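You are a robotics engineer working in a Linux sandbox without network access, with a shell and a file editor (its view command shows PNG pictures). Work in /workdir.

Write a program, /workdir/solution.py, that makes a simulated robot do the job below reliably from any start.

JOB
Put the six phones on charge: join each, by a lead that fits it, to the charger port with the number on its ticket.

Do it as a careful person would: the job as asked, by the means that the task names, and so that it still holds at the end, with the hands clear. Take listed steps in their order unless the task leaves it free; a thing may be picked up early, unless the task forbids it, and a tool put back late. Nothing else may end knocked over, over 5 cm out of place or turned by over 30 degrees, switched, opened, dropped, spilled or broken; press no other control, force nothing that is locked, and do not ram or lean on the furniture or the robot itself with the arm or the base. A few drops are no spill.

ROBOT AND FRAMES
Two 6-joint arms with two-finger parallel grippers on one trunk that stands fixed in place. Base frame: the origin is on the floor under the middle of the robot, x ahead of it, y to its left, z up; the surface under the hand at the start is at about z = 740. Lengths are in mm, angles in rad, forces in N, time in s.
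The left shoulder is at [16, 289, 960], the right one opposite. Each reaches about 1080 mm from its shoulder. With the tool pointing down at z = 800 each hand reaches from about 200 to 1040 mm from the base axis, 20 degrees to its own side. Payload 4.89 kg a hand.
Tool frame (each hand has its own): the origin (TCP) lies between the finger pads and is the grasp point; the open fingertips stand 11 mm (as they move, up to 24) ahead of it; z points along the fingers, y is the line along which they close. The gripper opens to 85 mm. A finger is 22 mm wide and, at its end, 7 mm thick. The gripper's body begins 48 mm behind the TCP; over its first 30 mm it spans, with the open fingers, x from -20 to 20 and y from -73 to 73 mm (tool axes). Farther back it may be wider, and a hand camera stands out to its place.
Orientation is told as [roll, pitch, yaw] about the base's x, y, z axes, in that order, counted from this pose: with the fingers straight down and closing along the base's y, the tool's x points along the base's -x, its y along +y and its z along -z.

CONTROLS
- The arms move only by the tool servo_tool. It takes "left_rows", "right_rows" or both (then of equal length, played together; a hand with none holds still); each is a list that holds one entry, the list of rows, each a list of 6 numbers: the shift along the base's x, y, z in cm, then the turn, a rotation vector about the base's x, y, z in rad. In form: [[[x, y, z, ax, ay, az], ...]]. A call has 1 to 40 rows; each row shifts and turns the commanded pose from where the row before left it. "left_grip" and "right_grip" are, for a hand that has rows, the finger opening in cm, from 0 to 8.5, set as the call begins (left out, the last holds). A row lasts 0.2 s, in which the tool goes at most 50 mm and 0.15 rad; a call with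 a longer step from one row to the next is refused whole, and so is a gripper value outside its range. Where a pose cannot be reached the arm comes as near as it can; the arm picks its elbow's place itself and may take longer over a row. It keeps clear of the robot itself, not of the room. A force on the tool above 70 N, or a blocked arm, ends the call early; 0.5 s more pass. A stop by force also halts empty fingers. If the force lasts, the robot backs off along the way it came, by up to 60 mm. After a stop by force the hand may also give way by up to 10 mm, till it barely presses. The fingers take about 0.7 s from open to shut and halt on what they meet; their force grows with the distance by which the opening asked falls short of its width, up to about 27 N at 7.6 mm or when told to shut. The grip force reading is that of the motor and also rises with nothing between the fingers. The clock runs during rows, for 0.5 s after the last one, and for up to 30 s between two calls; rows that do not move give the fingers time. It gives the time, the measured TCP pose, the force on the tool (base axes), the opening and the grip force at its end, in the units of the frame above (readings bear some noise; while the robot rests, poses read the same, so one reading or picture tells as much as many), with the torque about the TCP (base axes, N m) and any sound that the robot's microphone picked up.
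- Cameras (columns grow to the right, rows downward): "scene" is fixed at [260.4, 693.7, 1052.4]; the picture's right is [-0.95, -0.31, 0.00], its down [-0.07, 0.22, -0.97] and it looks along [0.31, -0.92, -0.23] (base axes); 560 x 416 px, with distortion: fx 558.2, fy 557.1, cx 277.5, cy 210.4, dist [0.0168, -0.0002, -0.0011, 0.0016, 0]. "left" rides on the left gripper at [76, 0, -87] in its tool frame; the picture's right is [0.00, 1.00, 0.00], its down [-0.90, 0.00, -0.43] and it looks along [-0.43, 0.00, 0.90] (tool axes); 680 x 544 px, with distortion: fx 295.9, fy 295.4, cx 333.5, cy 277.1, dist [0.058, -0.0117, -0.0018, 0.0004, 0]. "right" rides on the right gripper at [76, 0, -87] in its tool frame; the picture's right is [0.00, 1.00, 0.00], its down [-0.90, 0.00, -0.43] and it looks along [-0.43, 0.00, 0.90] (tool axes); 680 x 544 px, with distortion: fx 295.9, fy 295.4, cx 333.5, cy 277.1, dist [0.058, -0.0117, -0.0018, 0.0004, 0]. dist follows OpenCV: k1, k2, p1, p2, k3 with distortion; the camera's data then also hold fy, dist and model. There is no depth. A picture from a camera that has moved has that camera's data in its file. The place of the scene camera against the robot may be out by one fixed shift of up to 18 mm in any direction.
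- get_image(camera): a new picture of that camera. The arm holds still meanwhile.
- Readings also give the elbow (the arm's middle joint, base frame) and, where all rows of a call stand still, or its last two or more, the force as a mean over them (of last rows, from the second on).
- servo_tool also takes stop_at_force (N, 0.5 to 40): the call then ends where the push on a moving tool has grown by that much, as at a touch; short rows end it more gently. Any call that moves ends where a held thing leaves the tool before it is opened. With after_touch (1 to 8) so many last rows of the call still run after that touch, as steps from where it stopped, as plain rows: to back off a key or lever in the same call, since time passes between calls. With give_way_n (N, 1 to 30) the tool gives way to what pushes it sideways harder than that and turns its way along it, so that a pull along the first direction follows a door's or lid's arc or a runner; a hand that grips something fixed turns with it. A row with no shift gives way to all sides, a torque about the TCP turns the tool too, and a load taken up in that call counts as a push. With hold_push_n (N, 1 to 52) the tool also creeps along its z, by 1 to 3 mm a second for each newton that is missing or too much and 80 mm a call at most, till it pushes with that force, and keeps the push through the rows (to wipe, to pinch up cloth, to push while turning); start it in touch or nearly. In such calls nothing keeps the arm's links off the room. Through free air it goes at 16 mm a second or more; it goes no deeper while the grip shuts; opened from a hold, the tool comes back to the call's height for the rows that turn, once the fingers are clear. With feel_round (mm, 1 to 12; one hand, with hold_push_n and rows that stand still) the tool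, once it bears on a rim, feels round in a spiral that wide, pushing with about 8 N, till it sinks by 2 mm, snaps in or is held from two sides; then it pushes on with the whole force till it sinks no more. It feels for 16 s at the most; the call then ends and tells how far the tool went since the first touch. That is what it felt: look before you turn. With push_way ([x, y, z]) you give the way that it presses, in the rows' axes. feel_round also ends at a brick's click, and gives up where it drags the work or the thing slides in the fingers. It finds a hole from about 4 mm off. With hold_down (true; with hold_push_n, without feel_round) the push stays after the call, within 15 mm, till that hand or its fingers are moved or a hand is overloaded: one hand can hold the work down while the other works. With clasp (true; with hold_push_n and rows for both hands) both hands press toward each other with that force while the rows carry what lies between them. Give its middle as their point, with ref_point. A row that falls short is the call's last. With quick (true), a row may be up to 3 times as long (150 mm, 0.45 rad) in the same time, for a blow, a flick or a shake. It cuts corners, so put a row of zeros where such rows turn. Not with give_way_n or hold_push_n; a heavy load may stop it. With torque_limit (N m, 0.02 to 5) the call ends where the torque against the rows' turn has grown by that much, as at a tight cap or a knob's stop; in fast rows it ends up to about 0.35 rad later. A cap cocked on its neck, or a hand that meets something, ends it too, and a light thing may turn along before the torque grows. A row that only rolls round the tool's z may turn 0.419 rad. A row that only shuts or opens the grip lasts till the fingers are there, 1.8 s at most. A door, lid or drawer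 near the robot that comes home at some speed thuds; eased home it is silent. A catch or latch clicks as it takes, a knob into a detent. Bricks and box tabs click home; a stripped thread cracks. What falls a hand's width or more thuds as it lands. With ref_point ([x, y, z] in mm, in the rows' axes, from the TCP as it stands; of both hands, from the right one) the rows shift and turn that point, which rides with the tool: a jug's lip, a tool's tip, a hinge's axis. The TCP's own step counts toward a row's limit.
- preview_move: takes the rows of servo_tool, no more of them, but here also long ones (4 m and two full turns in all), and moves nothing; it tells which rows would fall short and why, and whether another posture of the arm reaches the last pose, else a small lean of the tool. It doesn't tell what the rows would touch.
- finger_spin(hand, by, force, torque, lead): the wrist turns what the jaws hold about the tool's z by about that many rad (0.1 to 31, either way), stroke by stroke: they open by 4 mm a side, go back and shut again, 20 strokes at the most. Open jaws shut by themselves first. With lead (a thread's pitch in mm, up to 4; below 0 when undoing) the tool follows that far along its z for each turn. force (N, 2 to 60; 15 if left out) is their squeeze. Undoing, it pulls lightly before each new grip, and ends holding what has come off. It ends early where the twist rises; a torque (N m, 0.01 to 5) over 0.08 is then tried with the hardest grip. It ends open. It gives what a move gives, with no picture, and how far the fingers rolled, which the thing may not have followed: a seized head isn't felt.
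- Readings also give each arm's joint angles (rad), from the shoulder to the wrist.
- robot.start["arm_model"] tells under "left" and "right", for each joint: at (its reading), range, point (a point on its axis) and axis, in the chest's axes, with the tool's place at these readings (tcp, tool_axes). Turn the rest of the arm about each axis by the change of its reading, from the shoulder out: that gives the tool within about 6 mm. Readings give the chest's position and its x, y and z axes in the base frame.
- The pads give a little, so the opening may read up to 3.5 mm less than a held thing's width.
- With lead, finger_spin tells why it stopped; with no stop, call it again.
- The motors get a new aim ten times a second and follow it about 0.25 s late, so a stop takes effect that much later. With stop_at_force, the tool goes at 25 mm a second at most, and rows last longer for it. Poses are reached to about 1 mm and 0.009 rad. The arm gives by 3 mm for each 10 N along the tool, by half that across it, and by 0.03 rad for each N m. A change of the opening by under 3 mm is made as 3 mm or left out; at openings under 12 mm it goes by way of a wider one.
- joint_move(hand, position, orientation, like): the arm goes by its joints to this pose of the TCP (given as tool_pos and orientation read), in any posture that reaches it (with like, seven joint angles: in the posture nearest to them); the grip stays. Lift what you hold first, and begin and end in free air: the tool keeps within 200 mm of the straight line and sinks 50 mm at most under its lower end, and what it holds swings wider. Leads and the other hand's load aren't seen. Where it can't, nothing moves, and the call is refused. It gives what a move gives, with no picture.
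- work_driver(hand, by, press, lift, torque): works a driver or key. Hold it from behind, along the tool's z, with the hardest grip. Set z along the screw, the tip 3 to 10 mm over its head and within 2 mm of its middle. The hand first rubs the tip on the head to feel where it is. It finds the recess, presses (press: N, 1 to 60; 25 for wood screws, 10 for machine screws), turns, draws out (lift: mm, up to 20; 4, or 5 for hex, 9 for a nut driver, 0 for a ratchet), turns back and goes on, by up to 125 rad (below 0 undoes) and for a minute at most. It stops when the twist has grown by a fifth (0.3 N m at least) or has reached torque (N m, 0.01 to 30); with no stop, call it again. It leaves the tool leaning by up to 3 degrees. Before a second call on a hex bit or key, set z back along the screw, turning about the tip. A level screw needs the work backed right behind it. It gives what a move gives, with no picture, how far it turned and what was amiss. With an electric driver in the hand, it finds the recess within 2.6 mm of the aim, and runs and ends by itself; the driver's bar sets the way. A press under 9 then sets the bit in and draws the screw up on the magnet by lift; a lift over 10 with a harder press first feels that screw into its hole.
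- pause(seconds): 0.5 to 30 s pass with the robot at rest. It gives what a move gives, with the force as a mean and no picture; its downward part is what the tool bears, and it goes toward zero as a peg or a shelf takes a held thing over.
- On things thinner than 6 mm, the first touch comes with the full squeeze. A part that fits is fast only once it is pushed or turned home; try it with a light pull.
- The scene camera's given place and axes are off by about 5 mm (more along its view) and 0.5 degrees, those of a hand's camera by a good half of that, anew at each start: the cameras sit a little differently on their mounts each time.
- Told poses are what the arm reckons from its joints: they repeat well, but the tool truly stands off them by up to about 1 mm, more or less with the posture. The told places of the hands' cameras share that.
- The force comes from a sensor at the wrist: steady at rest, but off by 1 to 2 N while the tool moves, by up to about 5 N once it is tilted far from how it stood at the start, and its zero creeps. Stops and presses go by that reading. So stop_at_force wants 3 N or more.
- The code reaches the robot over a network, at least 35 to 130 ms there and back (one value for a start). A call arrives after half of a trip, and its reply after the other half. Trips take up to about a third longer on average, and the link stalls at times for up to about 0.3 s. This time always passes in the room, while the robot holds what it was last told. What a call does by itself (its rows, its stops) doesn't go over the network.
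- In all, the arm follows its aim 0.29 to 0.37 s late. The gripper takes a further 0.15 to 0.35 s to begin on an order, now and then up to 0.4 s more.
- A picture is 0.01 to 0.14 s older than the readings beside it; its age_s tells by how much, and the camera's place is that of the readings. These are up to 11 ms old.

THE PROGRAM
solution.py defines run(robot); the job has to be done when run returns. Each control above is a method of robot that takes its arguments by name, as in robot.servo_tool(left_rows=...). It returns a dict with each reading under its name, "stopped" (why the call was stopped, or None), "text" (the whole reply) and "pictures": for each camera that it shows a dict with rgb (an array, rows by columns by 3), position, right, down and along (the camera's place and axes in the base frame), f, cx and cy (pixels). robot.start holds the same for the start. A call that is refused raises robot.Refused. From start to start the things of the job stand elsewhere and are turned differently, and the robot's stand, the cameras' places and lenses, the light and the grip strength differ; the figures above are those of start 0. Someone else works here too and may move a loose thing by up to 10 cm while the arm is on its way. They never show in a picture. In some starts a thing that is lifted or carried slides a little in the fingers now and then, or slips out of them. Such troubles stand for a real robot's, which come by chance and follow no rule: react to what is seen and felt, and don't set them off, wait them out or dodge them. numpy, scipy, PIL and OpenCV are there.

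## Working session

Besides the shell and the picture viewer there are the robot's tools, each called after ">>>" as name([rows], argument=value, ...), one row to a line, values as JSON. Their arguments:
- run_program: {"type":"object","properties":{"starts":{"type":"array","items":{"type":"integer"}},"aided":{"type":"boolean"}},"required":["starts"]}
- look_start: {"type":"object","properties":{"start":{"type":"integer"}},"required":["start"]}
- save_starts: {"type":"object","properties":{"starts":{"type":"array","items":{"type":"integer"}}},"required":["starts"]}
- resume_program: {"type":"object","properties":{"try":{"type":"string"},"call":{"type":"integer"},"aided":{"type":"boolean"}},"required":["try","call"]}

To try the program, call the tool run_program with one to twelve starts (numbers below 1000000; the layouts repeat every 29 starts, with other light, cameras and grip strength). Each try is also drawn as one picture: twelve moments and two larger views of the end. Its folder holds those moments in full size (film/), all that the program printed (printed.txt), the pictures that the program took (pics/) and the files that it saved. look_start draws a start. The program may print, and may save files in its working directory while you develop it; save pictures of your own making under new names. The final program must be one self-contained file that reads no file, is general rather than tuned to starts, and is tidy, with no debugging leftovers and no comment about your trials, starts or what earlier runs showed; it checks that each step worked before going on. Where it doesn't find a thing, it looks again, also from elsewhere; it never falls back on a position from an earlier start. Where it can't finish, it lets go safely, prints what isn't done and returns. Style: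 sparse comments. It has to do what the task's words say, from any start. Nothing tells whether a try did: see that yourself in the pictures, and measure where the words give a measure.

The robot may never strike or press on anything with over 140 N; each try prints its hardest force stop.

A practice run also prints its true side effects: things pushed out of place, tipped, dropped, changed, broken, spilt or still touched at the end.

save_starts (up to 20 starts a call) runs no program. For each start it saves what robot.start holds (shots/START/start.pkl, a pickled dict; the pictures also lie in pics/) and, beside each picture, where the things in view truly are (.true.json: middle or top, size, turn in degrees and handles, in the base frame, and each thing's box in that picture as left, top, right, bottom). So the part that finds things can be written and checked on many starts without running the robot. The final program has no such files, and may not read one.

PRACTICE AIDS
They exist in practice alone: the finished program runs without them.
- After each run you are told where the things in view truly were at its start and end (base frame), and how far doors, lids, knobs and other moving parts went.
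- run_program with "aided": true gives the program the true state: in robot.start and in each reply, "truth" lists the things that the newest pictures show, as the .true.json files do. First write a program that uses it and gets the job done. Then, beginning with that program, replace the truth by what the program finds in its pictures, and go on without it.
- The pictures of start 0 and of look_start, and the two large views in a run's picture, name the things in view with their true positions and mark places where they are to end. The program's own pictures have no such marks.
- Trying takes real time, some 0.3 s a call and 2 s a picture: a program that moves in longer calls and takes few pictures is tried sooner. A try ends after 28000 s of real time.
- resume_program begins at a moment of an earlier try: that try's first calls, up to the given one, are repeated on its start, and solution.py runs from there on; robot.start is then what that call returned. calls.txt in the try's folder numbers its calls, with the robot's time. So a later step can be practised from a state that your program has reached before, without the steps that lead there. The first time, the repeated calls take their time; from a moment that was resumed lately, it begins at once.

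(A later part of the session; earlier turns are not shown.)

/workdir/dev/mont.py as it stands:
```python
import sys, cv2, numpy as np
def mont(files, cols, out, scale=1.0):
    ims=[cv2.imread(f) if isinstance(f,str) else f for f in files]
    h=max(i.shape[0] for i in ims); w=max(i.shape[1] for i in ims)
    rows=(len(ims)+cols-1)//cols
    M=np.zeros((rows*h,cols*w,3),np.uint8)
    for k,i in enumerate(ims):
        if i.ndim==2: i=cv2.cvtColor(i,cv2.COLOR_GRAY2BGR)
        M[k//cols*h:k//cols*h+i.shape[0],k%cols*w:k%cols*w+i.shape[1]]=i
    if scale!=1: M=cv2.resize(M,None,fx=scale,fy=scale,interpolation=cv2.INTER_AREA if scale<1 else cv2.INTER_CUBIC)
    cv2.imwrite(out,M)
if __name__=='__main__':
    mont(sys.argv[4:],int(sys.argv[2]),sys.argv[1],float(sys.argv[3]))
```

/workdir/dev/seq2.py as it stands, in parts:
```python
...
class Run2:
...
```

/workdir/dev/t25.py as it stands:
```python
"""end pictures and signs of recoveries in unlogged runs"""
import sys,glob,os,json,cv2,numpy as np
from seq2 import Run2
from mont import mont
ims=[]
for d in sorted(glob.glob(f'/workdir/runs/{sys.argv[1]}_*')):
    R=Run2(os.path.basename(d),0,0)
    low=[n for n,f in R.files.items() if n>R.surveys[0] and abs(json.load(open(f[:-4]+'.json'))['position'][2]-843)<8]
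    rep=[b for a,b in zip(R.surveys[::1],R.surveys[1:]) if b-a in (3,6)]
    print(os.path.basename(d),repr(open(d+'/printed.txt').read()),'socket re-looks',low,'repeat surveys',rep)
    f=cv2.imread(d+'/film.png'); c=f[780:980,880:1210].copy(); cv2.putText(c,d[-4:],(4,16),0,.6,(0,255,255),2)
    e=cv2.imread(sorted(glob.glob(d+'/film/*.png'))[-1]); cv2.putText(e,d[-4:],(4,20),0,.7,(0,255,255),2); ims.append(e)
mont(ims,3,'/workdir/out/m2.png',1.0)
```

>>> run_program(starts=[2089,2118,2122,2123,2131,2132,2133,2134,2137,2139,2140,2142])

```text
start 2089: the program ran to its end; ended at 1211 s after 702 calls; force stops 0; side effects: none; picture: runs/044_start2089/film.png
truly, at the start (base frame, mm): white charging lead middle [613.0, 202.0, 742.0]; wide plug middle [713.0, 229.0, 744.0], turned -60.0 degrees; small flat plug middle [686.0, 274.0, 744.0], turned -60.0 degrees; black charging lead middle [545.0, 79.0, 742.0]; wide plug middle [642.0, 44.0, 744.0], turned -96.0 degrees; round pin plug middle [650.0, 95.0, 744.0], turned -96.0 degrees; white charging lead middle [574.0, -74.0, 742.0]; wide plug middle [677.0, -68.0, 744.0], turned -72.0 degrees; small flat plug middle [660.0, -19.0, 744.0], turned -72.0 degrees; white charging lead middle [643.0, -101.0, 744.0]; wide plug middle [745.0, -67.0, 744.0], turned -107.0 degrees; small flat plug middle [729.0, -117.0, 744.0], turned -107.0 degrees; black charging lead middle [620.0, -322.0, 742.0]; wide plug middle [702.0, -260.0, 744.0], turned -67.0 degrees; round pin plug middle [724.0, -307.0, 744.0], turned -67.0 degrees; white charging lead middle [515.0, -362.0, 743.0]
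truly, at the end (base frame, mm): white charging lead middle [695.0, 110.0, 765.0]; wide plug middle [765.0, -25.0, 772.0], turned -91.0 degrees; small flat plug middle [764.0, 245.0, 772.0], turned -90.0 degrees; black charging lead middle [686.0, 41.0, 761.0]; wide plug middle [765.0, -85.0, 772.0], turned -92.0 degrees; round pin plug middle [768.0, 159.0, 772.0], turned -89.0 degrees; white charging lead middle [667.0, 43.0, 754.0]; wide plug middle [765.0, 5.0, 771.0], turned -90.0 degrees; small flat plug middle [764.0, 77.0, 772.0], turned -90.0 degrees; white charging lead middle [678.0, -169.0, 757.0]; wide plug middle [765.0, -55.0, 771.0], turned -90.0 degrees; small flat plug middle [720.0, -218.0, 772.0], turned -90.0 degrees; black charging lead middle [663.0, -247.0, 761.0]; wide plug middle [763.0, -149.0, 770.0], turned -78.0 degrees; round pin plug middle [745.0, -301.0, 772.0], turned -89.0 degrees; white charging lead middle [697.0, -247.0, 757.0]

start 2118: the program ran to its end; ended at 926 s after 542 calls; force stops 0; side effects: none; picture: runs/044_start2118/film.png
truly, at the start (base frame, mm): white charging lead middle [613.0, 202.0, 742.0]; wide plug middle [713.0, 229.0, 744.0], turned -60.0 degrees; small flat plug middle [686.0, 274.0, 744.0], turned -60.0 degrees; black charging lead middle [545.0, 79.0, 742.0]; wide plug middle [642.0, 44.0, 744.0], turned -96.0 degrees; round pin plug middle [650.0, 95.0, 744.0], turned -96.0 degrees; white charging lead middle [574.0, -74.0, 742.0]; wide plug middle [677.0, -68.0, 744.0], turned -72.0 degrees; small flat plug middle [660.0, -19.0, 744.0], turned -72.0 degrees; white charging lead middle [643.0, -101.0, 744.0]; wide plug middle [745.0, -67.0, 744.0], turned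 -107.0 degrees; small flat plug middle [729.0, -117.0, 744.0], turned -107.0 degrees; black charging lead middle [620.0, -322.0, 742.0]; wide plug middle [702.0, -260.0, 744.0], turned -67.0 degrees; round pin plug middle [724.0, -307.0, 744.0], turned -67.0 degrees; white charging lead middle [515.0, -362.0, 743.0]
truly, at the end (base frame, mm): white charging lead middle [694.0, 111.0, 766.0]; wide plug middle [765.0, -24.0, 772.0], turned -93.0 degrees; small flat plug middle [764.0, 245.0, 772.0], turned -90.0 degrees; black charging lead middle [686.0, 41.0, 762.0]; wide plug middle [765.0, -85.0, 771.0], turned -92.0 degrees; round pin plug middle [768.0, 160.0, 772.0], turned -90.0 degrees; white charging lead middle [667.0, 43.0, 755.0]; wide plug middle [765.0, 5.0, 772.0], turned -90.0 degrees; small flat plug middle [764.0, 78.0, 772.0], turned -90.0 degrees; white charging lead middle [677.0, -152.0, 755.0]; wide plug middle [765.0, -55.0, 771.0], turned -90.0 degrees; small flat plug middle [764.0, -218.0, 772.0], turned -90.0 degrees; black charging lead middle [671.0, -228.0, 755.0]; wide plug middle [765.0, -146.0, 772.0], turned -87.0 degrees; round pin plug middle [768.0, -300.0, 772.0], turned -90.0 degrees; white charging lead middle [696.0, -251.0, 764.0]

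start 2122: the program ran to its end; ended at 753 s after 440 calls; force stops 0; side effects: none; picture: runs/044_start2122/film.png
truly, at the start (base frame, mm): white charging lead middle [404.0, 198.0, 742.0]; wide plug middle [506.0, 185.0, 744.0], turned -83.0 degrees; small flat plug middle [498.0, 236.0, 744.0], turned -83.0 degrees; black charging lead middle [496.0, 169.0, 743.0]; wide plug middle [582.0, 113.0, 744.0], turned -108.0 degrees; round pin plug middle [601.0, 162.0, 744.0], turned -108.0 degrees; white charging lead middle [483.0, 53.0, 742.0]; wide plug middle [555.0, -21.0, 744.0], turned -121.0 degrees; small flat plug middle [581.0, 24.0, 744.0], turned -121.0 degrees; white charging lead middle [553.0, -140.0, 742.0]; wide plug middle [650.0, -105.0, 744.0], turned -85.0 degrees; small flat plug middle [653.0, -157.0, 744.0], turned -85.0 degrees; black charging lead middle [425.0, -171.0, 743.0]; wide plug middle [522.0, -137.0, 745.0], turned -86.0 degrees; round pin plug middle [528.0, -191.0, 744.0], turned -86.0 degrees; white charging lead middle [506.0, -335.0, 742.0]
truly, at the end (base frame, mm): white charging lead middle [594.0, 113.0, 766.0]; wide plug middle [665.0, -24.0, 772.0], turned -92.0 degrees; small flat plug middle [664.0, 245.0, 772.0], turned -90.0 degrees; black charging lead middle [585.0, 39.0, 761.0]; wide plug middle [665.0, -84.0, 771.0], turned -92.0 degrees; round pin plug middle [668.0, 160.0, 772.0], turned -90.0 degrees; white charging lead middle [567.0, 40.0, 755.0]; wide plug middle [665.0, 5.0, 772.0], turned -90.0 degrees; small flat plug middle [664.0, 79.0, 772.0], turned -90.0 degrees; white charging lead middle [573.0, -133.0, 755.0]; wide plug middle [665.0, -55.0, 771.0], turned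 -90.0 degrees; small flat plug middle [664.0, -217.0, 772.0], turned -90.0 degrees; black charging lead middle [572.0, -221.0, 754.0]; wide plug middle [665.0, -145.0, 771.0], turned -89.0 degrees; round pin plug middle [668.0, -299.0, 772.0], turned -90.0 degrees; white charging lead middle [596.0, -250.0, 764.0]

start 2123: the program ran to its end; ended at 1115 s after 618 calls; force stops 0; side effects: none; picture: runs/044_start2123/film.png
truly, at the start (base frame, mm): white charging lead middle [725.0, 306.0, 742.0]; wide plug middle [809.0, 245.0, 744.0], turned -111.0 degrees; small flat plug middle [827.0, 294.0, 744.0], turned -111.0 degrees; black charging lead middle [717.0, 61.0, 743.0]; wide plug middle [820.0, 66.0, 744.0], turned -74.0 degrees; round pin plug middle [807.0, 116.0, 744.0], turned -73.0 degrees; white charging lead middle [698.0, -5.0, 743.0]; wide plug middle [799.0, -23.0, 744.0], turned -87.0 degrees; small flat plug middle [794.0, 29.0, 745.0], turned -86.0 degrees; white charging lead middle [693.0, -110.0, 742.0]; wide plug middle [785.0, -64.0, 744.0], turned -78.0 degrees; small flat plug middle [794.0, -115.0, 744.0], turned -78.0 degrees; black charging lead middle [658.0, -299.0, 742.0]; wide plug middle [740.0, -237.0, 744.0], turned -68.0 degrees; round pin plug middle [762.0, -285.0, 744.0], turned -68.0 degrees; white charging lead middle [621.0, -396.0, 742.0]
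truly, at the end (base frame, mm): white charging lead middle [771.0, 105.0, 773.0]; wide plug middle [815.0, -24.0, 772.0], turned -92.0 degrees; small flat plug middle [814.0, 244.0, 772.0], turned -89.0 degrees; black charging lead middle [737.0, 39.0, 757.0]; wide plug middle [815.0, -84.0, 772.0], turned -93.0 degrees; round pin plug middle [818.0, 159.0, 772.0], turned -90.0 degrees; white charging lead middle [717.0, 41.0, 756.0]; wide plug middle [815.0, 5.0, 772.0], turned -90.0 degrees; small flat plug middle [814.0, 78.0, 772.0], turned -90.0 degrees; white charging lead middle [722.0, -136.0, 755.0]; wide plug middle [815.0, -55.0, 771.0], turned -90.0 degrees; small flat plug middle [814.0, -218.0, 772.0], turned -90.0 degrees; black charging lead middle [721.0, -224.0, 755.0]; wide plug middle [815.0, -145.0, 771.0], turned -88.0 degrees; round pin plug middle [818.0, -300.0, 772.0], turned -90.0 degrees; white charging lead middle [746.0, -250.0, 765.0]

start 2131: the program ran to its end; ended at 866 s after 522 calls; force stops 0; side effects: none; picture: runs/044_start2131/film.png
truly, at the start (base frame, mm): white charging lead middle [564.0, 199.0, 742.0]; wide plug middle [664.0, 178.0, 744.0], turned -88.0 degrees; small flat plug middle [661.0, 230.0, 744.0], turned -88.0 degrees; black charging lead middle [451.0, 121.0, 742.0]; wide plug middle [552.0, 97.0, 744.0], turned -89.0 degrees; round pin plug middle [553.0, 149.0, 744.0], turned -89.0 degrees; white charging lead middle [500.0, -20.0, 742.0]; wide plug middle [603.0, -11.0, 744.0], turned -71.0 degrees; small flat plug middle [585.0, 37.0, 744.0], turned -71.0 degrees; white charging lead middle [470.0, -154.0, 742.0]; wide plug middle [560.0, -106.0, 744.0], turned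 -77.0 degrees; small flat plug middle [571.0, -157.0, 744.0], turned -77.0 degrees; black charging lead middle [563.0, -192.0, 742.0]; wide plug middle [654.0, -136.0, 744.0], turned -98.0 degrees; round pin plug middle [649.0, -187.0, 744.0], turned -98.0 degrees; white charging lead middle [552.0, -350.0, 742.0]
truly, at the end (base frame, mm): white charging lead middle [594.0, 111.0, 766.0]; wide plug middle [665.0, -24.0, 772.0], turned -93.0 degrees; small flat plug middle [664.0, 245.0, 772.0], turned -90.0 degrees; black charging lead middle [586.0, 38.0, 761.0]; wide plug middle [665.0, -85.0, 771.0], turned -91.0 degrees; round pin plug middle [668.0, 160.0, 772.0], turned -89.0 degrees; white charging lead middle [567.0, 44.0, 755.0]; wide plug middle [665.0, 5.0, 772.0], turned -90.0 degrees; small flat plug middle [664.0, 78.0, 772.0], turned -90.0 degrees; white charging lead middle [573.0, -138.0, 754.0]; wide plug middle [665.0, -55.0, 771.0], turned -90.0 degrees; small flat plug middle [664.0, -217.0, 772.0], turned -90.0 degrees; black charging lead middle [577.0, -241.0, 755.0]; wide plug middle [665.0, -145.0, 771.0], turned -90.0 degrees; round pin plug middle [668.0, -300.0, 772.0], turned -90.0 degrees; white charging lead middle [596.0, -249.0, 764.0]

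start 2132: the program ran to its end; ended at 857 s after 507 calls; force stops 0; side effects: none; picture: runs/044_start2132/film.png
truly, at the start (base frame, mm): white charging lead middle [551.0, 220.0, 742.0]; wide plug middle [654.0, 232.0, 744.0], turned -69.0 degrees; small flat plug middle [634.0, 280.0, 744.0], turned -69.0 degrees; black charging lead middle [506.0, 70.0, 742.0]; wide plug middle [605.0, 99.0, 744.0], turned -59.0 degrees; round pin plug middle [580.0, 145.0, 744.0], turned -59.0 degrees; white charging lead middle [525.0, -24.0, 742.0]; wide plug middle [628.0, -20.0, 744.0], turned -74.0 degrees; small flat plug middle [612.0, 29.0, 744.0], turned -74.0 degrees; white charging lead middle [514.0, -169.0, 742.0]; wide plug middle [599.0, -112.0, 744.0], turned -71.0 degrees; small flat plug middle [615.0, -161.0, 744.0], turned -71.0 degrees; black charging lead middle [495.0, -264.0, 742.0]; wide plug middle [596.0, -252.0, 744.0], turned -99.0 degrees; round pin plug middle [591.0, -304.0, 744.0], turned -99.0 degrees; white charging lead middle [508.0, -403.0, 742.0]
truly, at the end (base frame, mm): white charging lead middle [594.0, 112.0, 766.0]; wide plug middle [665.0, -24.0, 772.0], turned -94.0 degrees; small flat plug middle [664.0, 245.0, 772.0], turned -90.0 degrees; black charging lead middle [586.0, 41.0, 762.0]; wide plug middle [665.0, -84.0, 772.0], turned -92.0 degrees; round pin plug middle [668.0, 160.0, 772.0], turned -90.0 degrees; white charging lead middle [567.0, 40.0, 755.0]; wide plug middle [665.0, 5.0, 772.0], turned -90.0 degrees; small flat plug middle [664.0, 78.0, 772.0], turned -90.0 degrees; white charging lead middle [572.0, -135.0, 754.0]; wide plug middle [665.0, -54.0, 771.0], turned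 -90.0 degrees; small flat plug middle [664.0, -217.0, 772.0], turned -90.0 degrees; black charging lead middle [571.0, -223.0, 755.0]; wide plug middle [665.0, -145.0, 772.0], turned -89.0 degrees; round pin plug middle [668.0, -299.0, 772.0], turned -90.0 degrees; white charging lead middle [595.0, -251.0, 764.0]

start 2133: the program ran to its end; ended at 951 s after 580 calls; force stops 0; side effects: none; picture: runs/044_start2133/film.png
truly, at the start (base frame, mm): white charging lead middle [447.0, 190.0, 742.0]; wide plug middle [545.0, 221.0, 744.0], turned -58.0 degrees; small flat plug middle [517.0, 264.0, 744.0], turned -58.0 degrees; black charging lead middle [568.0, 169.0, 742.0]; wide plug middle [663.0, 146.0, 744.0], turned -98.0 degrees; round pin plug middle [672.0, 198.0, 745.0], turned -98.0 degrees; white charging lead middle [514.0, 65.0, 742.0]; wide plug middle [591.0, -3.0, 744.0], turned -117.0 degrees; small flat plug middle [614.0, 44.0, 744.0], turned -117.0 degrees; white charging lead middle [541.0, -42.0, 742.0]; wide plug middle [643.0, -55.0, 744.0], turned -112.0 degrees; small flat plug middle [622.0, -103.0, 744.0], turned -112.0 degrees; black charging lead middle [473.0, -263.0, 742.0]; wide plug middle [571.0, -236.0, 744.0], turned -89.0 degrees; round pin plug middle [574.0, -288.0, 744.0], turned -89.0 degrees; white charging lead middle [474.0, -367.0, 742.0]
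truly, at the end (base frame, mm): white charging lead middle [594.0, 112.0, 766.0]; wide plug middle [665.0, -24.0, 772.0], turned -94.0 degrees; small flat plug middle [664.0, 245.0, 772.0], turned -90.0 degrees; black charging lead middle [585.0, 37.0, 762.0]; wide plug middle [665.0, -84.0, 771.0], turned -93.0 degrees; round pin plug middle [668.0, 160.0, 772.0], turned -90.0 degrees; white charging lead middle [567.0, 41.0, 755.0]; wide plug middle [665.0, 5.0, 772.0], turned -90.0 degrees; small flat plug middle [664.0, 78.0, 772.0], turned -90.0 degrees; white charging lead middle [573.0, -129.0, 755.0]; wide plug middle [665.0, -54.0, 771.0], turned -91.0 degrees; small flat plug middle [664.0, -217.0, 772.0], turned -90.0 degrees; black charging lead middle [572.0, -223.0, 754.0]; wide plug middle [665.0, -145.0, 771.0], turned -88.0 degrees; round pin plug middle [668.0, -300.0, 772.0], turned -90.0 degrees; white charging lead middle [596.0, -250.0, 765.0]

start 2134: the program ran to its end; ended at 960 s after 553 calls; force stops 0; side effects: none; picture: runs/044_start2134/film.png
truly, at the start (base frame, mm): white charging lead middle [557.0, 177.0, 742.0]; wide plug middle [640.0, 117.0, 744.0], turned -111.0 degrees; small flat plug middle [658.0, 166.0, 744.0], turned -111.0 degrees; black charging lead middle [554.0, 18.0, 742.0]; wide plug middle [657.0, 18.0, 744.0], turned -76.0 degrees; round pin plug middle [647.0, 69.0, 744.0], turned -76.0 degrees; white charging lead middle [596.0, -89.0, 743.0]; wide plug middle [699.0, -82.0, 745.0], turned -71.0 degrees; small flat plug middle [680.0, -32.0, 744.0], turned -71.0 degrees; white charging lead middle [623.0, -163.0, 744.0]; wide plug middle [721.0, -135.0, 744.0], turned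 -89.0 degrees; small flat plug middle [722.0, -187.0, 744.0], turned -89.0 degrees; black charging lead middle [600.0, -258.0, 742.0]; wide plug middle [702.0, -251.0, 744.0], turned -101.0 degrees; round pin plug middle [695.0, -302.0, 744.0], turned -101.0 degrees; white charging lead middle [608.0, -429.0, 742.0]
truly, at the end (base frame, mm): white charging lead middle [695.0, 61.0, 765.0]; wide plug middle [765.0, -74.0, 772.0], turned -92.0 degrees; small flat plug middle [764.0, 195.0, 772.0], turned -90.0 degrees; black charging lead middle [687.0, -10.0, 761.0]; wide plug middle [765.0, -135.0, 771.0], turned -90.0 degrees; round pin plug middle [768.0, 110.0, 772.0], turned -90.0 degrees; white charging lead middle [667.0, -13.0, 755.0]; wide plug middle [765.0, -45.0, 771.0], turned -90.0 degrees; small flat plug middle [764.0, 28.0, 772.0], turned -90.0 degrees; white charging lead middle [673.0, -183.0, 755.0]; wide plug middle [765.0, -105.0, 771.0], turned -90.0 degrees; small flat plug middle [764.0, -268.0, 772.0], turned -90.0 degrees; black charging lead middle [671.0, -274.0, 755.0]; wide plug middle [765.0, -196.0, 772.0], turned -88.0 degrees; round pin plug middle [768.0, -351.0, 772.0], turned -90.0 degrees; white charging lead middle [696.0, -300.0, 765.0]

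start 2137: the program ran to its end; ended at 920 s after 514 calls; force stops 0; side effects: none; picture: runs/044_start2137/film.png
truly, at the start (base frame, mm): white charging lead middle [593.0, 218.0, 742.0]; wide plug middle [692.0, 191.0, 744.0], turned -91.0 degrees; small flat plug middle [692.0, 243.0, 744.0], turned -91.0 degrees; black charging lead middle [714.0, 80.0, 742.0]; wide plug middle [817.0, 77.0, 744.0], turned -77.0 degrees; round pin plug middle [808.0, 128.0, 744.0], turned -77.0 degrees; white charging lead middle [631.0, 16.0, 742.0]; wide plug middle [724.0, -28.0, 744.0], turned -102.0 degrees; small flat plug middle [728.0, 8.0, 744.0], turned -111.0 degrees; white charging lead middle [622.0, -115.0, 742.0]; wide plug middle [713.0, -69.0, 744.0], turned -78.0 degrees; small flat plug middle [723.0, -120.0, 744.0], turned -78.0 degrees; black charging lead middle [718.0, -262.0, 742.0]; wide plug middle [818.0, -244.0, 744.0], turned -95.0 degrees; round pin plug middle [817.0, -296.0, 744.0], turned -95.0 degrees; white charging lead middle [622.0, -317.0, 742.0]
truly, at the end (base frame, mm): white charging lead middle [744.0, 112.0, 766.0]; wide plug middle [815.0, -24.0, 772.0], turned -93.0 degrees; small flat plug middle [814.0, 245.0, 772.0], turned -90.0 degrees; black charging lead middle [737.0, 42.0, 762.0]; wide plug middle [815.0, -84.0, 771.0], turned -92.0 degrees; round pin plug middle [818.0, 160.0, 772.0], turned -89.0 degrees; white charging lead middle [717.0, 41.0, 755.0]; wide plug middle [815.0, 5.0, 772.0], turned -90.0 degrees; small flat plug middle [814.0, 78.0, 772.0], turned -90.0 degrees; white charging lead middle [722.0, -136.0, 755.0]; wide plug middle [815.0, -55.0, 771.0], turned -90.0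 degrees; small flat plug middle [814.0, -217.0, 772.0], turned -90.0 degrees; black charging lead middle [721.0, -223.0, 755.0]; wide plug middle [815.0, -145.0, 771.0], turned -88.0 degrees; round pin plug middle [818.0, -300.0, 772.0], turned -90.0 degrees; white charging lead middle [746.0, -250.0, 765.0]

start 2139: the program ran to its end; ended at 916 s after 540 calls; force stops 0; side effects: none; picture: runs/044_start2139/film.png
truly, at the start (base frame, mm): white charging lead middle [683.0, 164.0, 744.0]; wide plug middle [782.0, 171.0, 747.0], turned -69.0 degrees; small flat plug middle [770.0, 225.0, 744.0], turned -69.0 degrees; black charging lead middle [745.0, 142.0, 742.0]; wide plug middle [831.0, 83.0, 744.0], turned -111.0 degrees; round pin plug middle [848.0, 132.0, 744.0], turned -110.0 degrees; white charging lead middle [739.0, -11.0, 742.0]; wide plug middle [814.0, -81.0, 744.0], turned -119.0 degrees; small flat plug middle [838.0, -35.0, 744.0], turned -119.0 degrees; white charging lead middle [748.0, -154.0, 742.0]; wide plug middle [847.0, -179.0, 744.0], turned -119.0 degrees; small flat plug middle [821.0, -224.0, 744.0], turned -119.0 degrees; black charging lead middle [718.0, -273.0, 742.0]; wide plug middle [816.0, -302.0, 744.0], turned -121.0 degrees; round pin plug middle [791.0, -348.0, 744.0], turned -121.0 degrees; white charging lead middle [746.0, -473.0, 742.0]
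truly, at the end (base frame, mm): white charging lead middle [794.0, 62.0, 766.0]; wide plug middle [865.0, -74.0, 772.0], turned -93.0 degrees; small flat plug middle [864.0, 195.0, 772.0], turned -90.0 degrees; black charging lead middle [786.0, -12.0, 762.0]; wide plug middle [865.0, -134.0, 772.0], turned -92.0 degrees; round pin plug middle [868.0, 110.0, 772.0], turned -90.0 degrees; white charging lead middle [767.0, -7.0, 755.0]; wide plug middle [865.0, -45.0, 772.0], turned -90.0 degrees; small flat plug middle [864.0, 29.0, 772.0], turned -90.0 degrees; white charging lead middle [773.0, -186.0, 755.0]; wide plug middle [865.0, -104.0, 771.0], turned -90.0 degrees; small flat plug middle [864.0, -267.0, 772.0], turned -90.0 degrees; black charging lead middle [771.0, -272.0, 755.0]; wide plug middle [865.0, -195.0, 772.0], turned -89.0 degrees; round pin plug middle [868.0, -349.0, 772.0], turned -90.0 degrees; white charging lead middle [796.0, -299.0, 764.0]

start 2140: the program ran to its end; ended at 971 s after 600 calls; force stops 0; side effects: none; picture: runs/044_start2140/film.png
truly, at the start (base frame, mm): white charging lead middle [660.0, 242.0, 742.0]; wide plug middle [753.0, 198.0, 744.0], turned -101.0 degrees; small flat plug middle [762.0, 249.0, 744.0], turned -101.0 degrees; black charging lead middle [569.0, 34.0, 744.0]; wide plug middle [666.0, 63.0, 745.0], turned -57.0 degrees; round pin plug middle [641.0, 113.0, 744.0], turned -57.0 degrees; white charging lead middle [637.0, 21.0, 742.0]; wide plug middle [722.0, -37.0, 744.0], turned -110.0 degrees; small flat plug middle [738.0, 13.0, 744.0], turned -109.0 degrees; white charging lead middle [593.0, -95.0, 742.0]; wide plug middle [695.0, -108.0, 744.0],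 turned -112.0 degrees; small flat plug middle [674.0, -155.0, 744.0], turned -112.0 degrees; black charging lead middle [663.0, -206.0, 742.0]; wide plug middle [754.0, -161.0, 744.0], turned -78.0 degrees; round pin plug middle [767.0, -211.0, 744.0], turned -78.0 degrees; white charging lead middle [526.0, -362.0, 742.0]
truly, at the end (base frame, mm): white charging lead middle [694.0, 111.0, 765.0]; wide plug middle [765.0, -24.0, 771.0], turned -94.0 degrees; small flat plug middle [764.0, 245.0, 772.0], turned -90.0 degrees; black charging lead middle [686.0, 33.0, 762.0]; wide plug middle [765.0, -84.0, 772.0], turned -92.0 degrees; round pin plug middle [768.0, 160.0, 772.0], turned -90.0 degrees; white charging lead middle [667.0, 42.0, 755.0]; wide plug middle [765.0, 5.0, 772.0], turned -90.0 degrees; small flat plug middle [764.0, 78.0, 772.0], turned -90.0 degrees; white charging lead middle [672.0, -135.0, 756.0]; wide plug middle [765.0, -55.0, 771.0], turned -90.0 degrees; small flat plug middle [764.0, -217.0, 772.0], turned -90.0 degrees; black charging lead middle [671.0, -222.0, 755.0]; wide plug middle [765.0, -145.0, 772.0], turned -89.0 degrees; round pin plug middle [768.0, -300.0, 772.0], turned -90.0 degrees; white charging lead middle [696.0, -250.0, 765.0]

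start 2142: the program ran to its end; ended at 919 s after 525 calls; force stops 0; side effects: none; picture: runs/044_start2142/film.png
truly, at the start (base frame, mm): white charging lead middle [748.0, 171.0, 742.0]; wide plug middle [850.0, 185.0, 744.0], turned -67.0 degrees; small flat plug middle [829.0, 233.0, 744.0], turned -67.0 degrees; black charging lead middle [708.0, 66.0, 743.0]; wide plug middle [809.0, 47.0, 745.0], turned -87.0 degrees; round pin plug middle [809.0, 97.0, 744.0], turned -85.0 degrees; white charging lead middle [750.0, 12.0, 743.0]; wide plug middle [827.0, -57.0, 744.0], turned -116.0 degrees; small flat plug middle [849.0, -9.0, 744.0], turned -117.0 degrees; white charging lead middle [706.0, -170.0, 742.0]; wide plug middle [798.0, -126.0, 744.0], turned -80.0 degrees; small flat plug middle [807.0, -178.0, 744.0], turned -80.0 degrees; black charging lead middle [736.0, -263.0, 742.0]; wide plug middle [834.0, -232.0, 744.0], turned -87.0 degrees; round pin plug middle [838.0, -284.0, 744.0], turned -87.0 degrees; white charging lead middle [626.0, -415.0, 742.0]
truly, at the end (base frame, mm): white charging lead middle [795.0, 111.0, 761.0]; wide plug middle [865.0, -24.0, 771.0], turned -92.0 degrees; small flat plug middle [864.0, 245.0, 772.0], turned -90.0 degrees; black charging lead middle [786.0, 41.0, 761.0]; wide plug middle [865.0, -84.0, 771.0], turned -92.0 degrees; round pin plug middle [868.0, 160.0, 772.0], turned -90.0 degrees; white charging lead middle [768.0, 39.0, 754.0]; wide plug middle [865.0, 5.0, 772.0], turned -90.0 degrees; small flat plug middle [864.0, 78.0, 772.0], turned -90.0 degrees; white charging lead middle [772.0, -136.0, 754.0]; wide plug middle [865.0, -55.0, 771.0], turned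 -90.0 degrees; small flat plug middle [864.0, -218.0, 772.0], turned -90.0 degrees; black charging lead middle [771.0, -224.0, 755.0]; wide plug middle [865.0, -145.0, 772.0], turned -88.0 degrees; round pin plug middle [868.0, -300.0, 772.0], turned -90.0 degrees; white charging lead middle [796.0, -251.0, 765.0]
```

```bash
cd /workdir/dev; python t25.py 044; python seq2.py 044_start2089 779 -70 -480 100 | tail -1
```

```text
044_start2089 '' socket re-looks [457, 459, 461, 463, 465, 467, 469, 472, 474, 476, 478, 480, 482, 659, 661, 663, 678, 680, 682] repeat surveys [492, 495]
044_start2118 '' socket re-looks [] repeat surveys []
044_start2122 '' socket re-looks [] repeat surveys []
044_start2123 '' socket re-looks [157, 159, 161] repeat surveys []
044_start2131 '' socket re-looks [] repeat surveys []
044_start2132 '' socket re-looks [] repeat surveys []
044_start2133 '' socket re-looks [] repeat surveys []
044_start2134 '' socket re-looks [] repeat surveys []
044_start2137 '' socket re-looks [] repeat surveys []
044_start2139 '' socket re-looks [] repeat surveys []
044_start2140 '' socket re-looks [] repeat surveys []
044_start2142 '' socket re-looks [] repeat surveys []
[44, 67, 90, 115, 140, 164, 189, 214, 239, 264, 289, 314, 337, 362, 387, 412, 437, 489, 492, 495, 520, 545, 565, 592]
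```

View /workdir/out/m2.png

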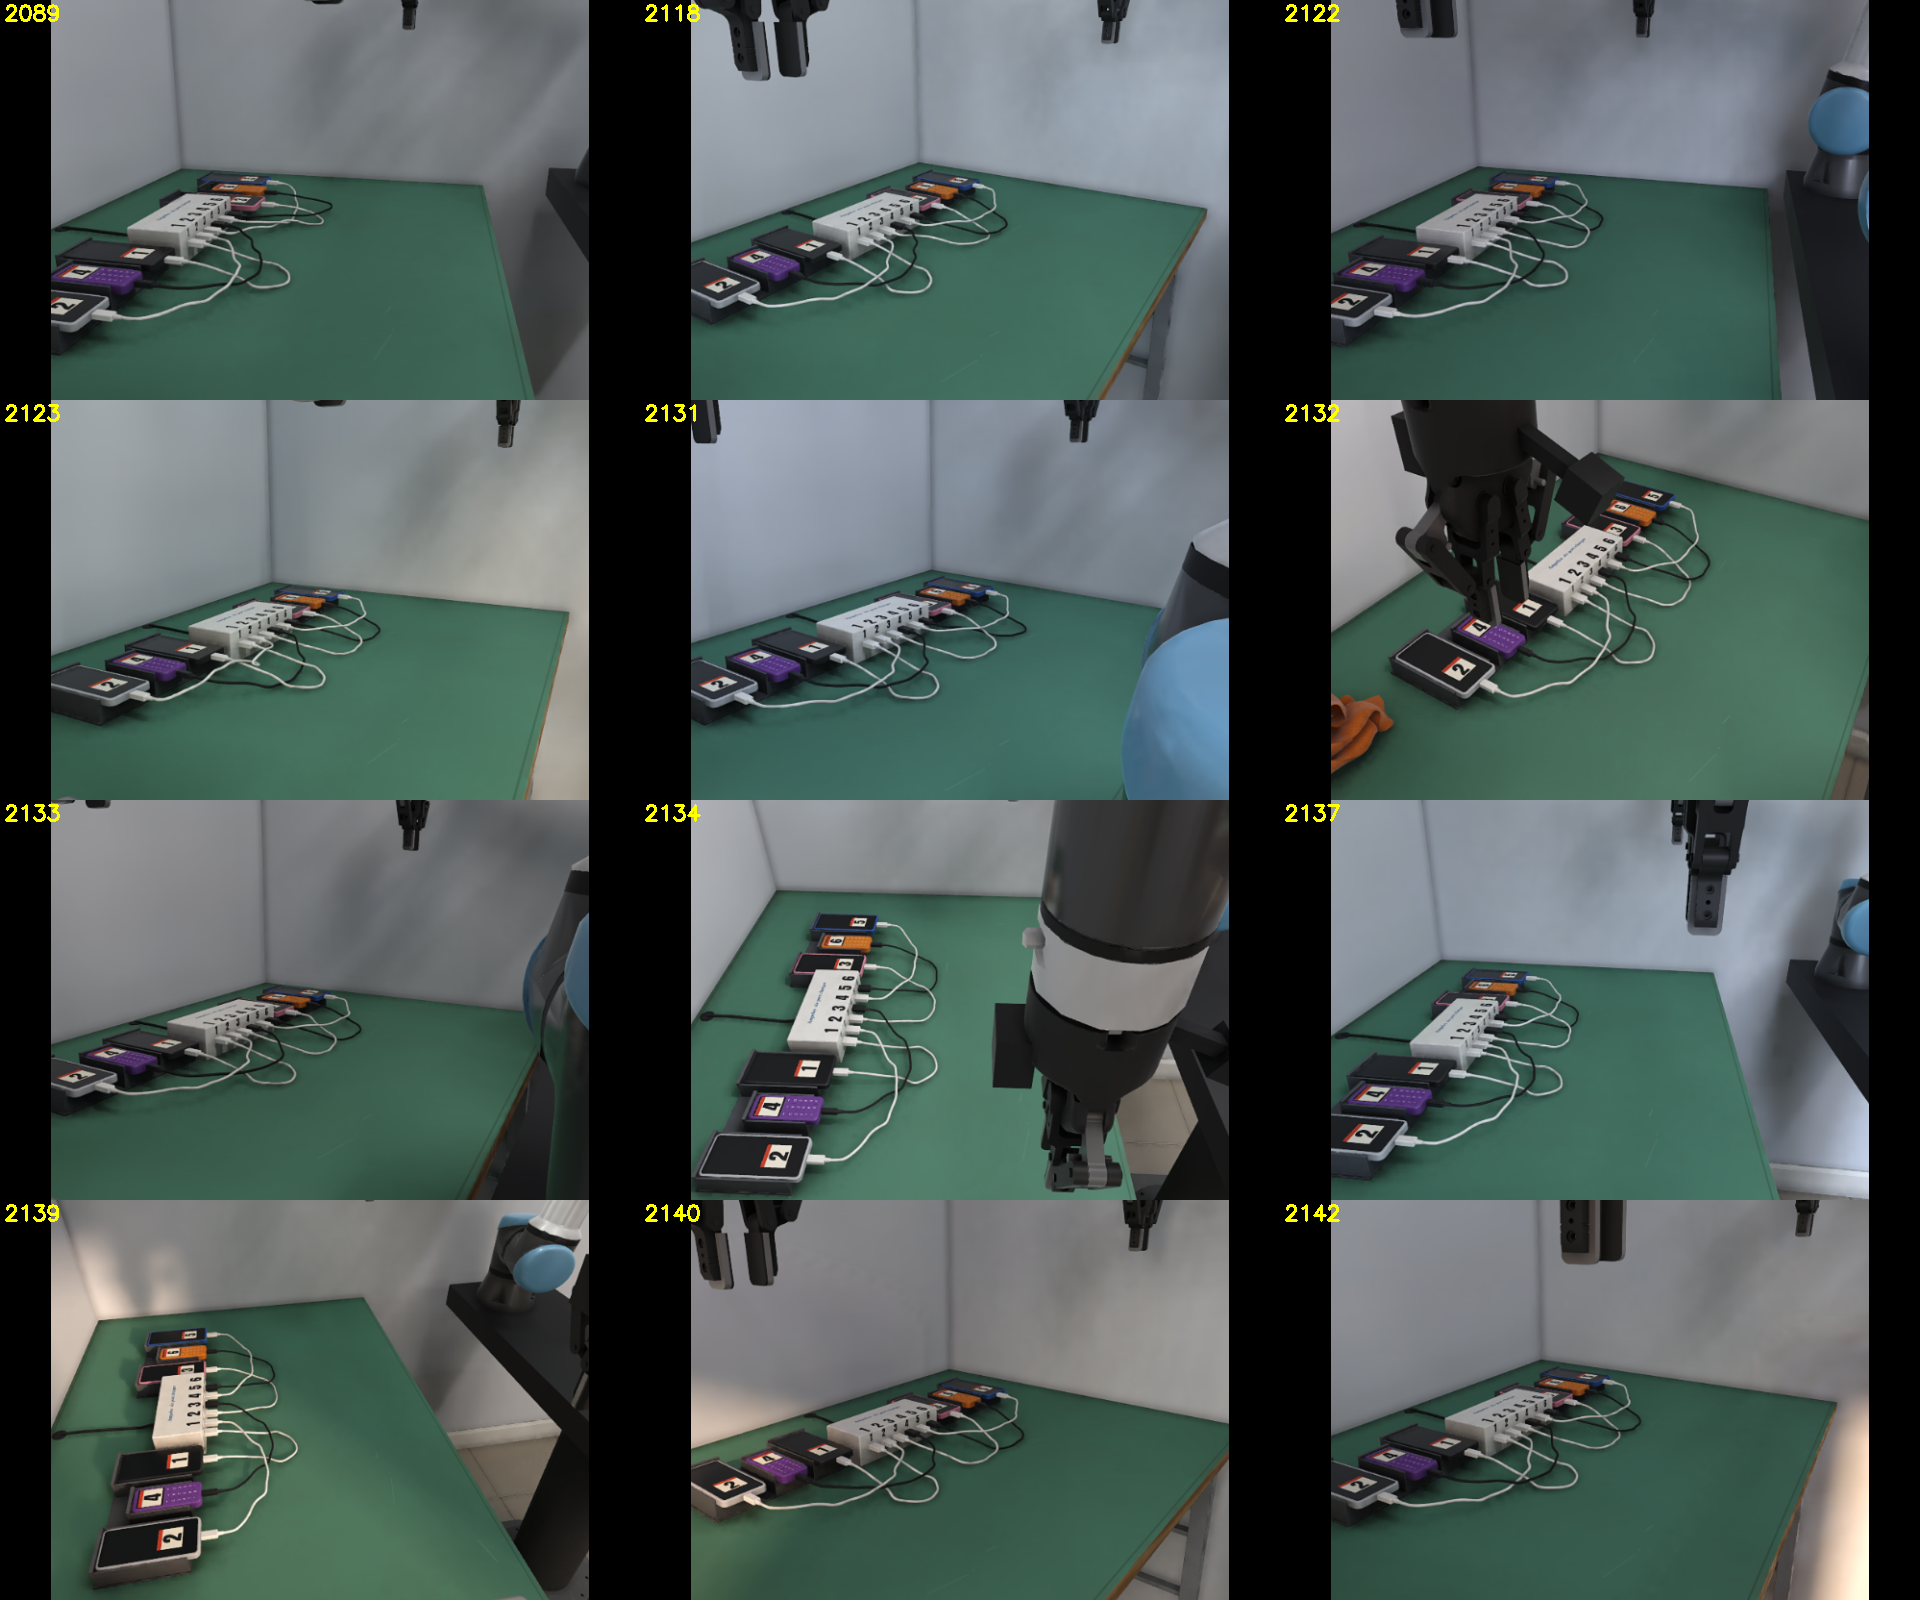

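View /workdir/out/m1.png

```text
read_image /workdir/out/m1.png failed: ret.returncode=1, ret.stderr=b'convert: the picture is 1160x4440 pixels; each side may be at most 4096\n'
```

```bash
cd /workdir/dev; python seq2.py 044_start2089 779 -70 -420 60 12 13 14 15 16 17 20 21 22 23 | tail -1; python - <<'E'
import cv2,numpy as np,sys
from seq2 import Run2
R=Run2('044_start2089',779,-70)
ims=[]
for n in (659,661,663,678,680,682):
    im=cv2.imread(R.files[n]); cv2.putText(im,str(n),(4,24),0,.8,(0,255,255),2); ims.append(im)
cv2.imwrite('/workdir/out/m3.png',np.vstack([np.hstack(ims[i:i+3]) for i in (0,3)]))
E
sed -n '640,702p' ../runs/044_start2089/calls.txt | awk 'NR>1{printf "%s:%.1f%s ", $1, $2-p, ($4=="get_image"?"P":"")} {p=$2}'
```

```text
[44, 67, 90, 115, 140, 164, 189, 214, 239, 264, 289, 314, 337, 362, 387, 412, 437, 489, 492, 495, 520, 545, 565, 592]
641:2.4 642:2.6 643:1.0 644:2.6 645:1.6 646:1.4 647:4.6 648:2.6 649:2.9 650:1.0 651:2.4 652:1.4 653:3.4 654:4.5 655:2.6 656:2.2 657:1.6 658:2.2 659:0.1P 660:1.2 661:0.1P 662:1.4 663:0.2P 664:1.2 665:4.0 666:4.5 667:2.3 668:2.6 669:1.0 670:2.0 671:1.6 672:3.6 673:4.6 674:2.8 675:2.4 676:1.6 677:2.1 678:0.1P 679:1.4 680:0.1P 681:1.8 682:0.1P 683:1.2 684:2.3 685:4.7 686:2.2 687:1.7 688:2.2 689:4.6 690:2.4 691:2.5 692:1.0 693:2.5 694:1.4 695:2.3 696:4.6 697:2.4 698:2.6 699:1.0 700:2.6 701:1.4 702:2.8 
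```

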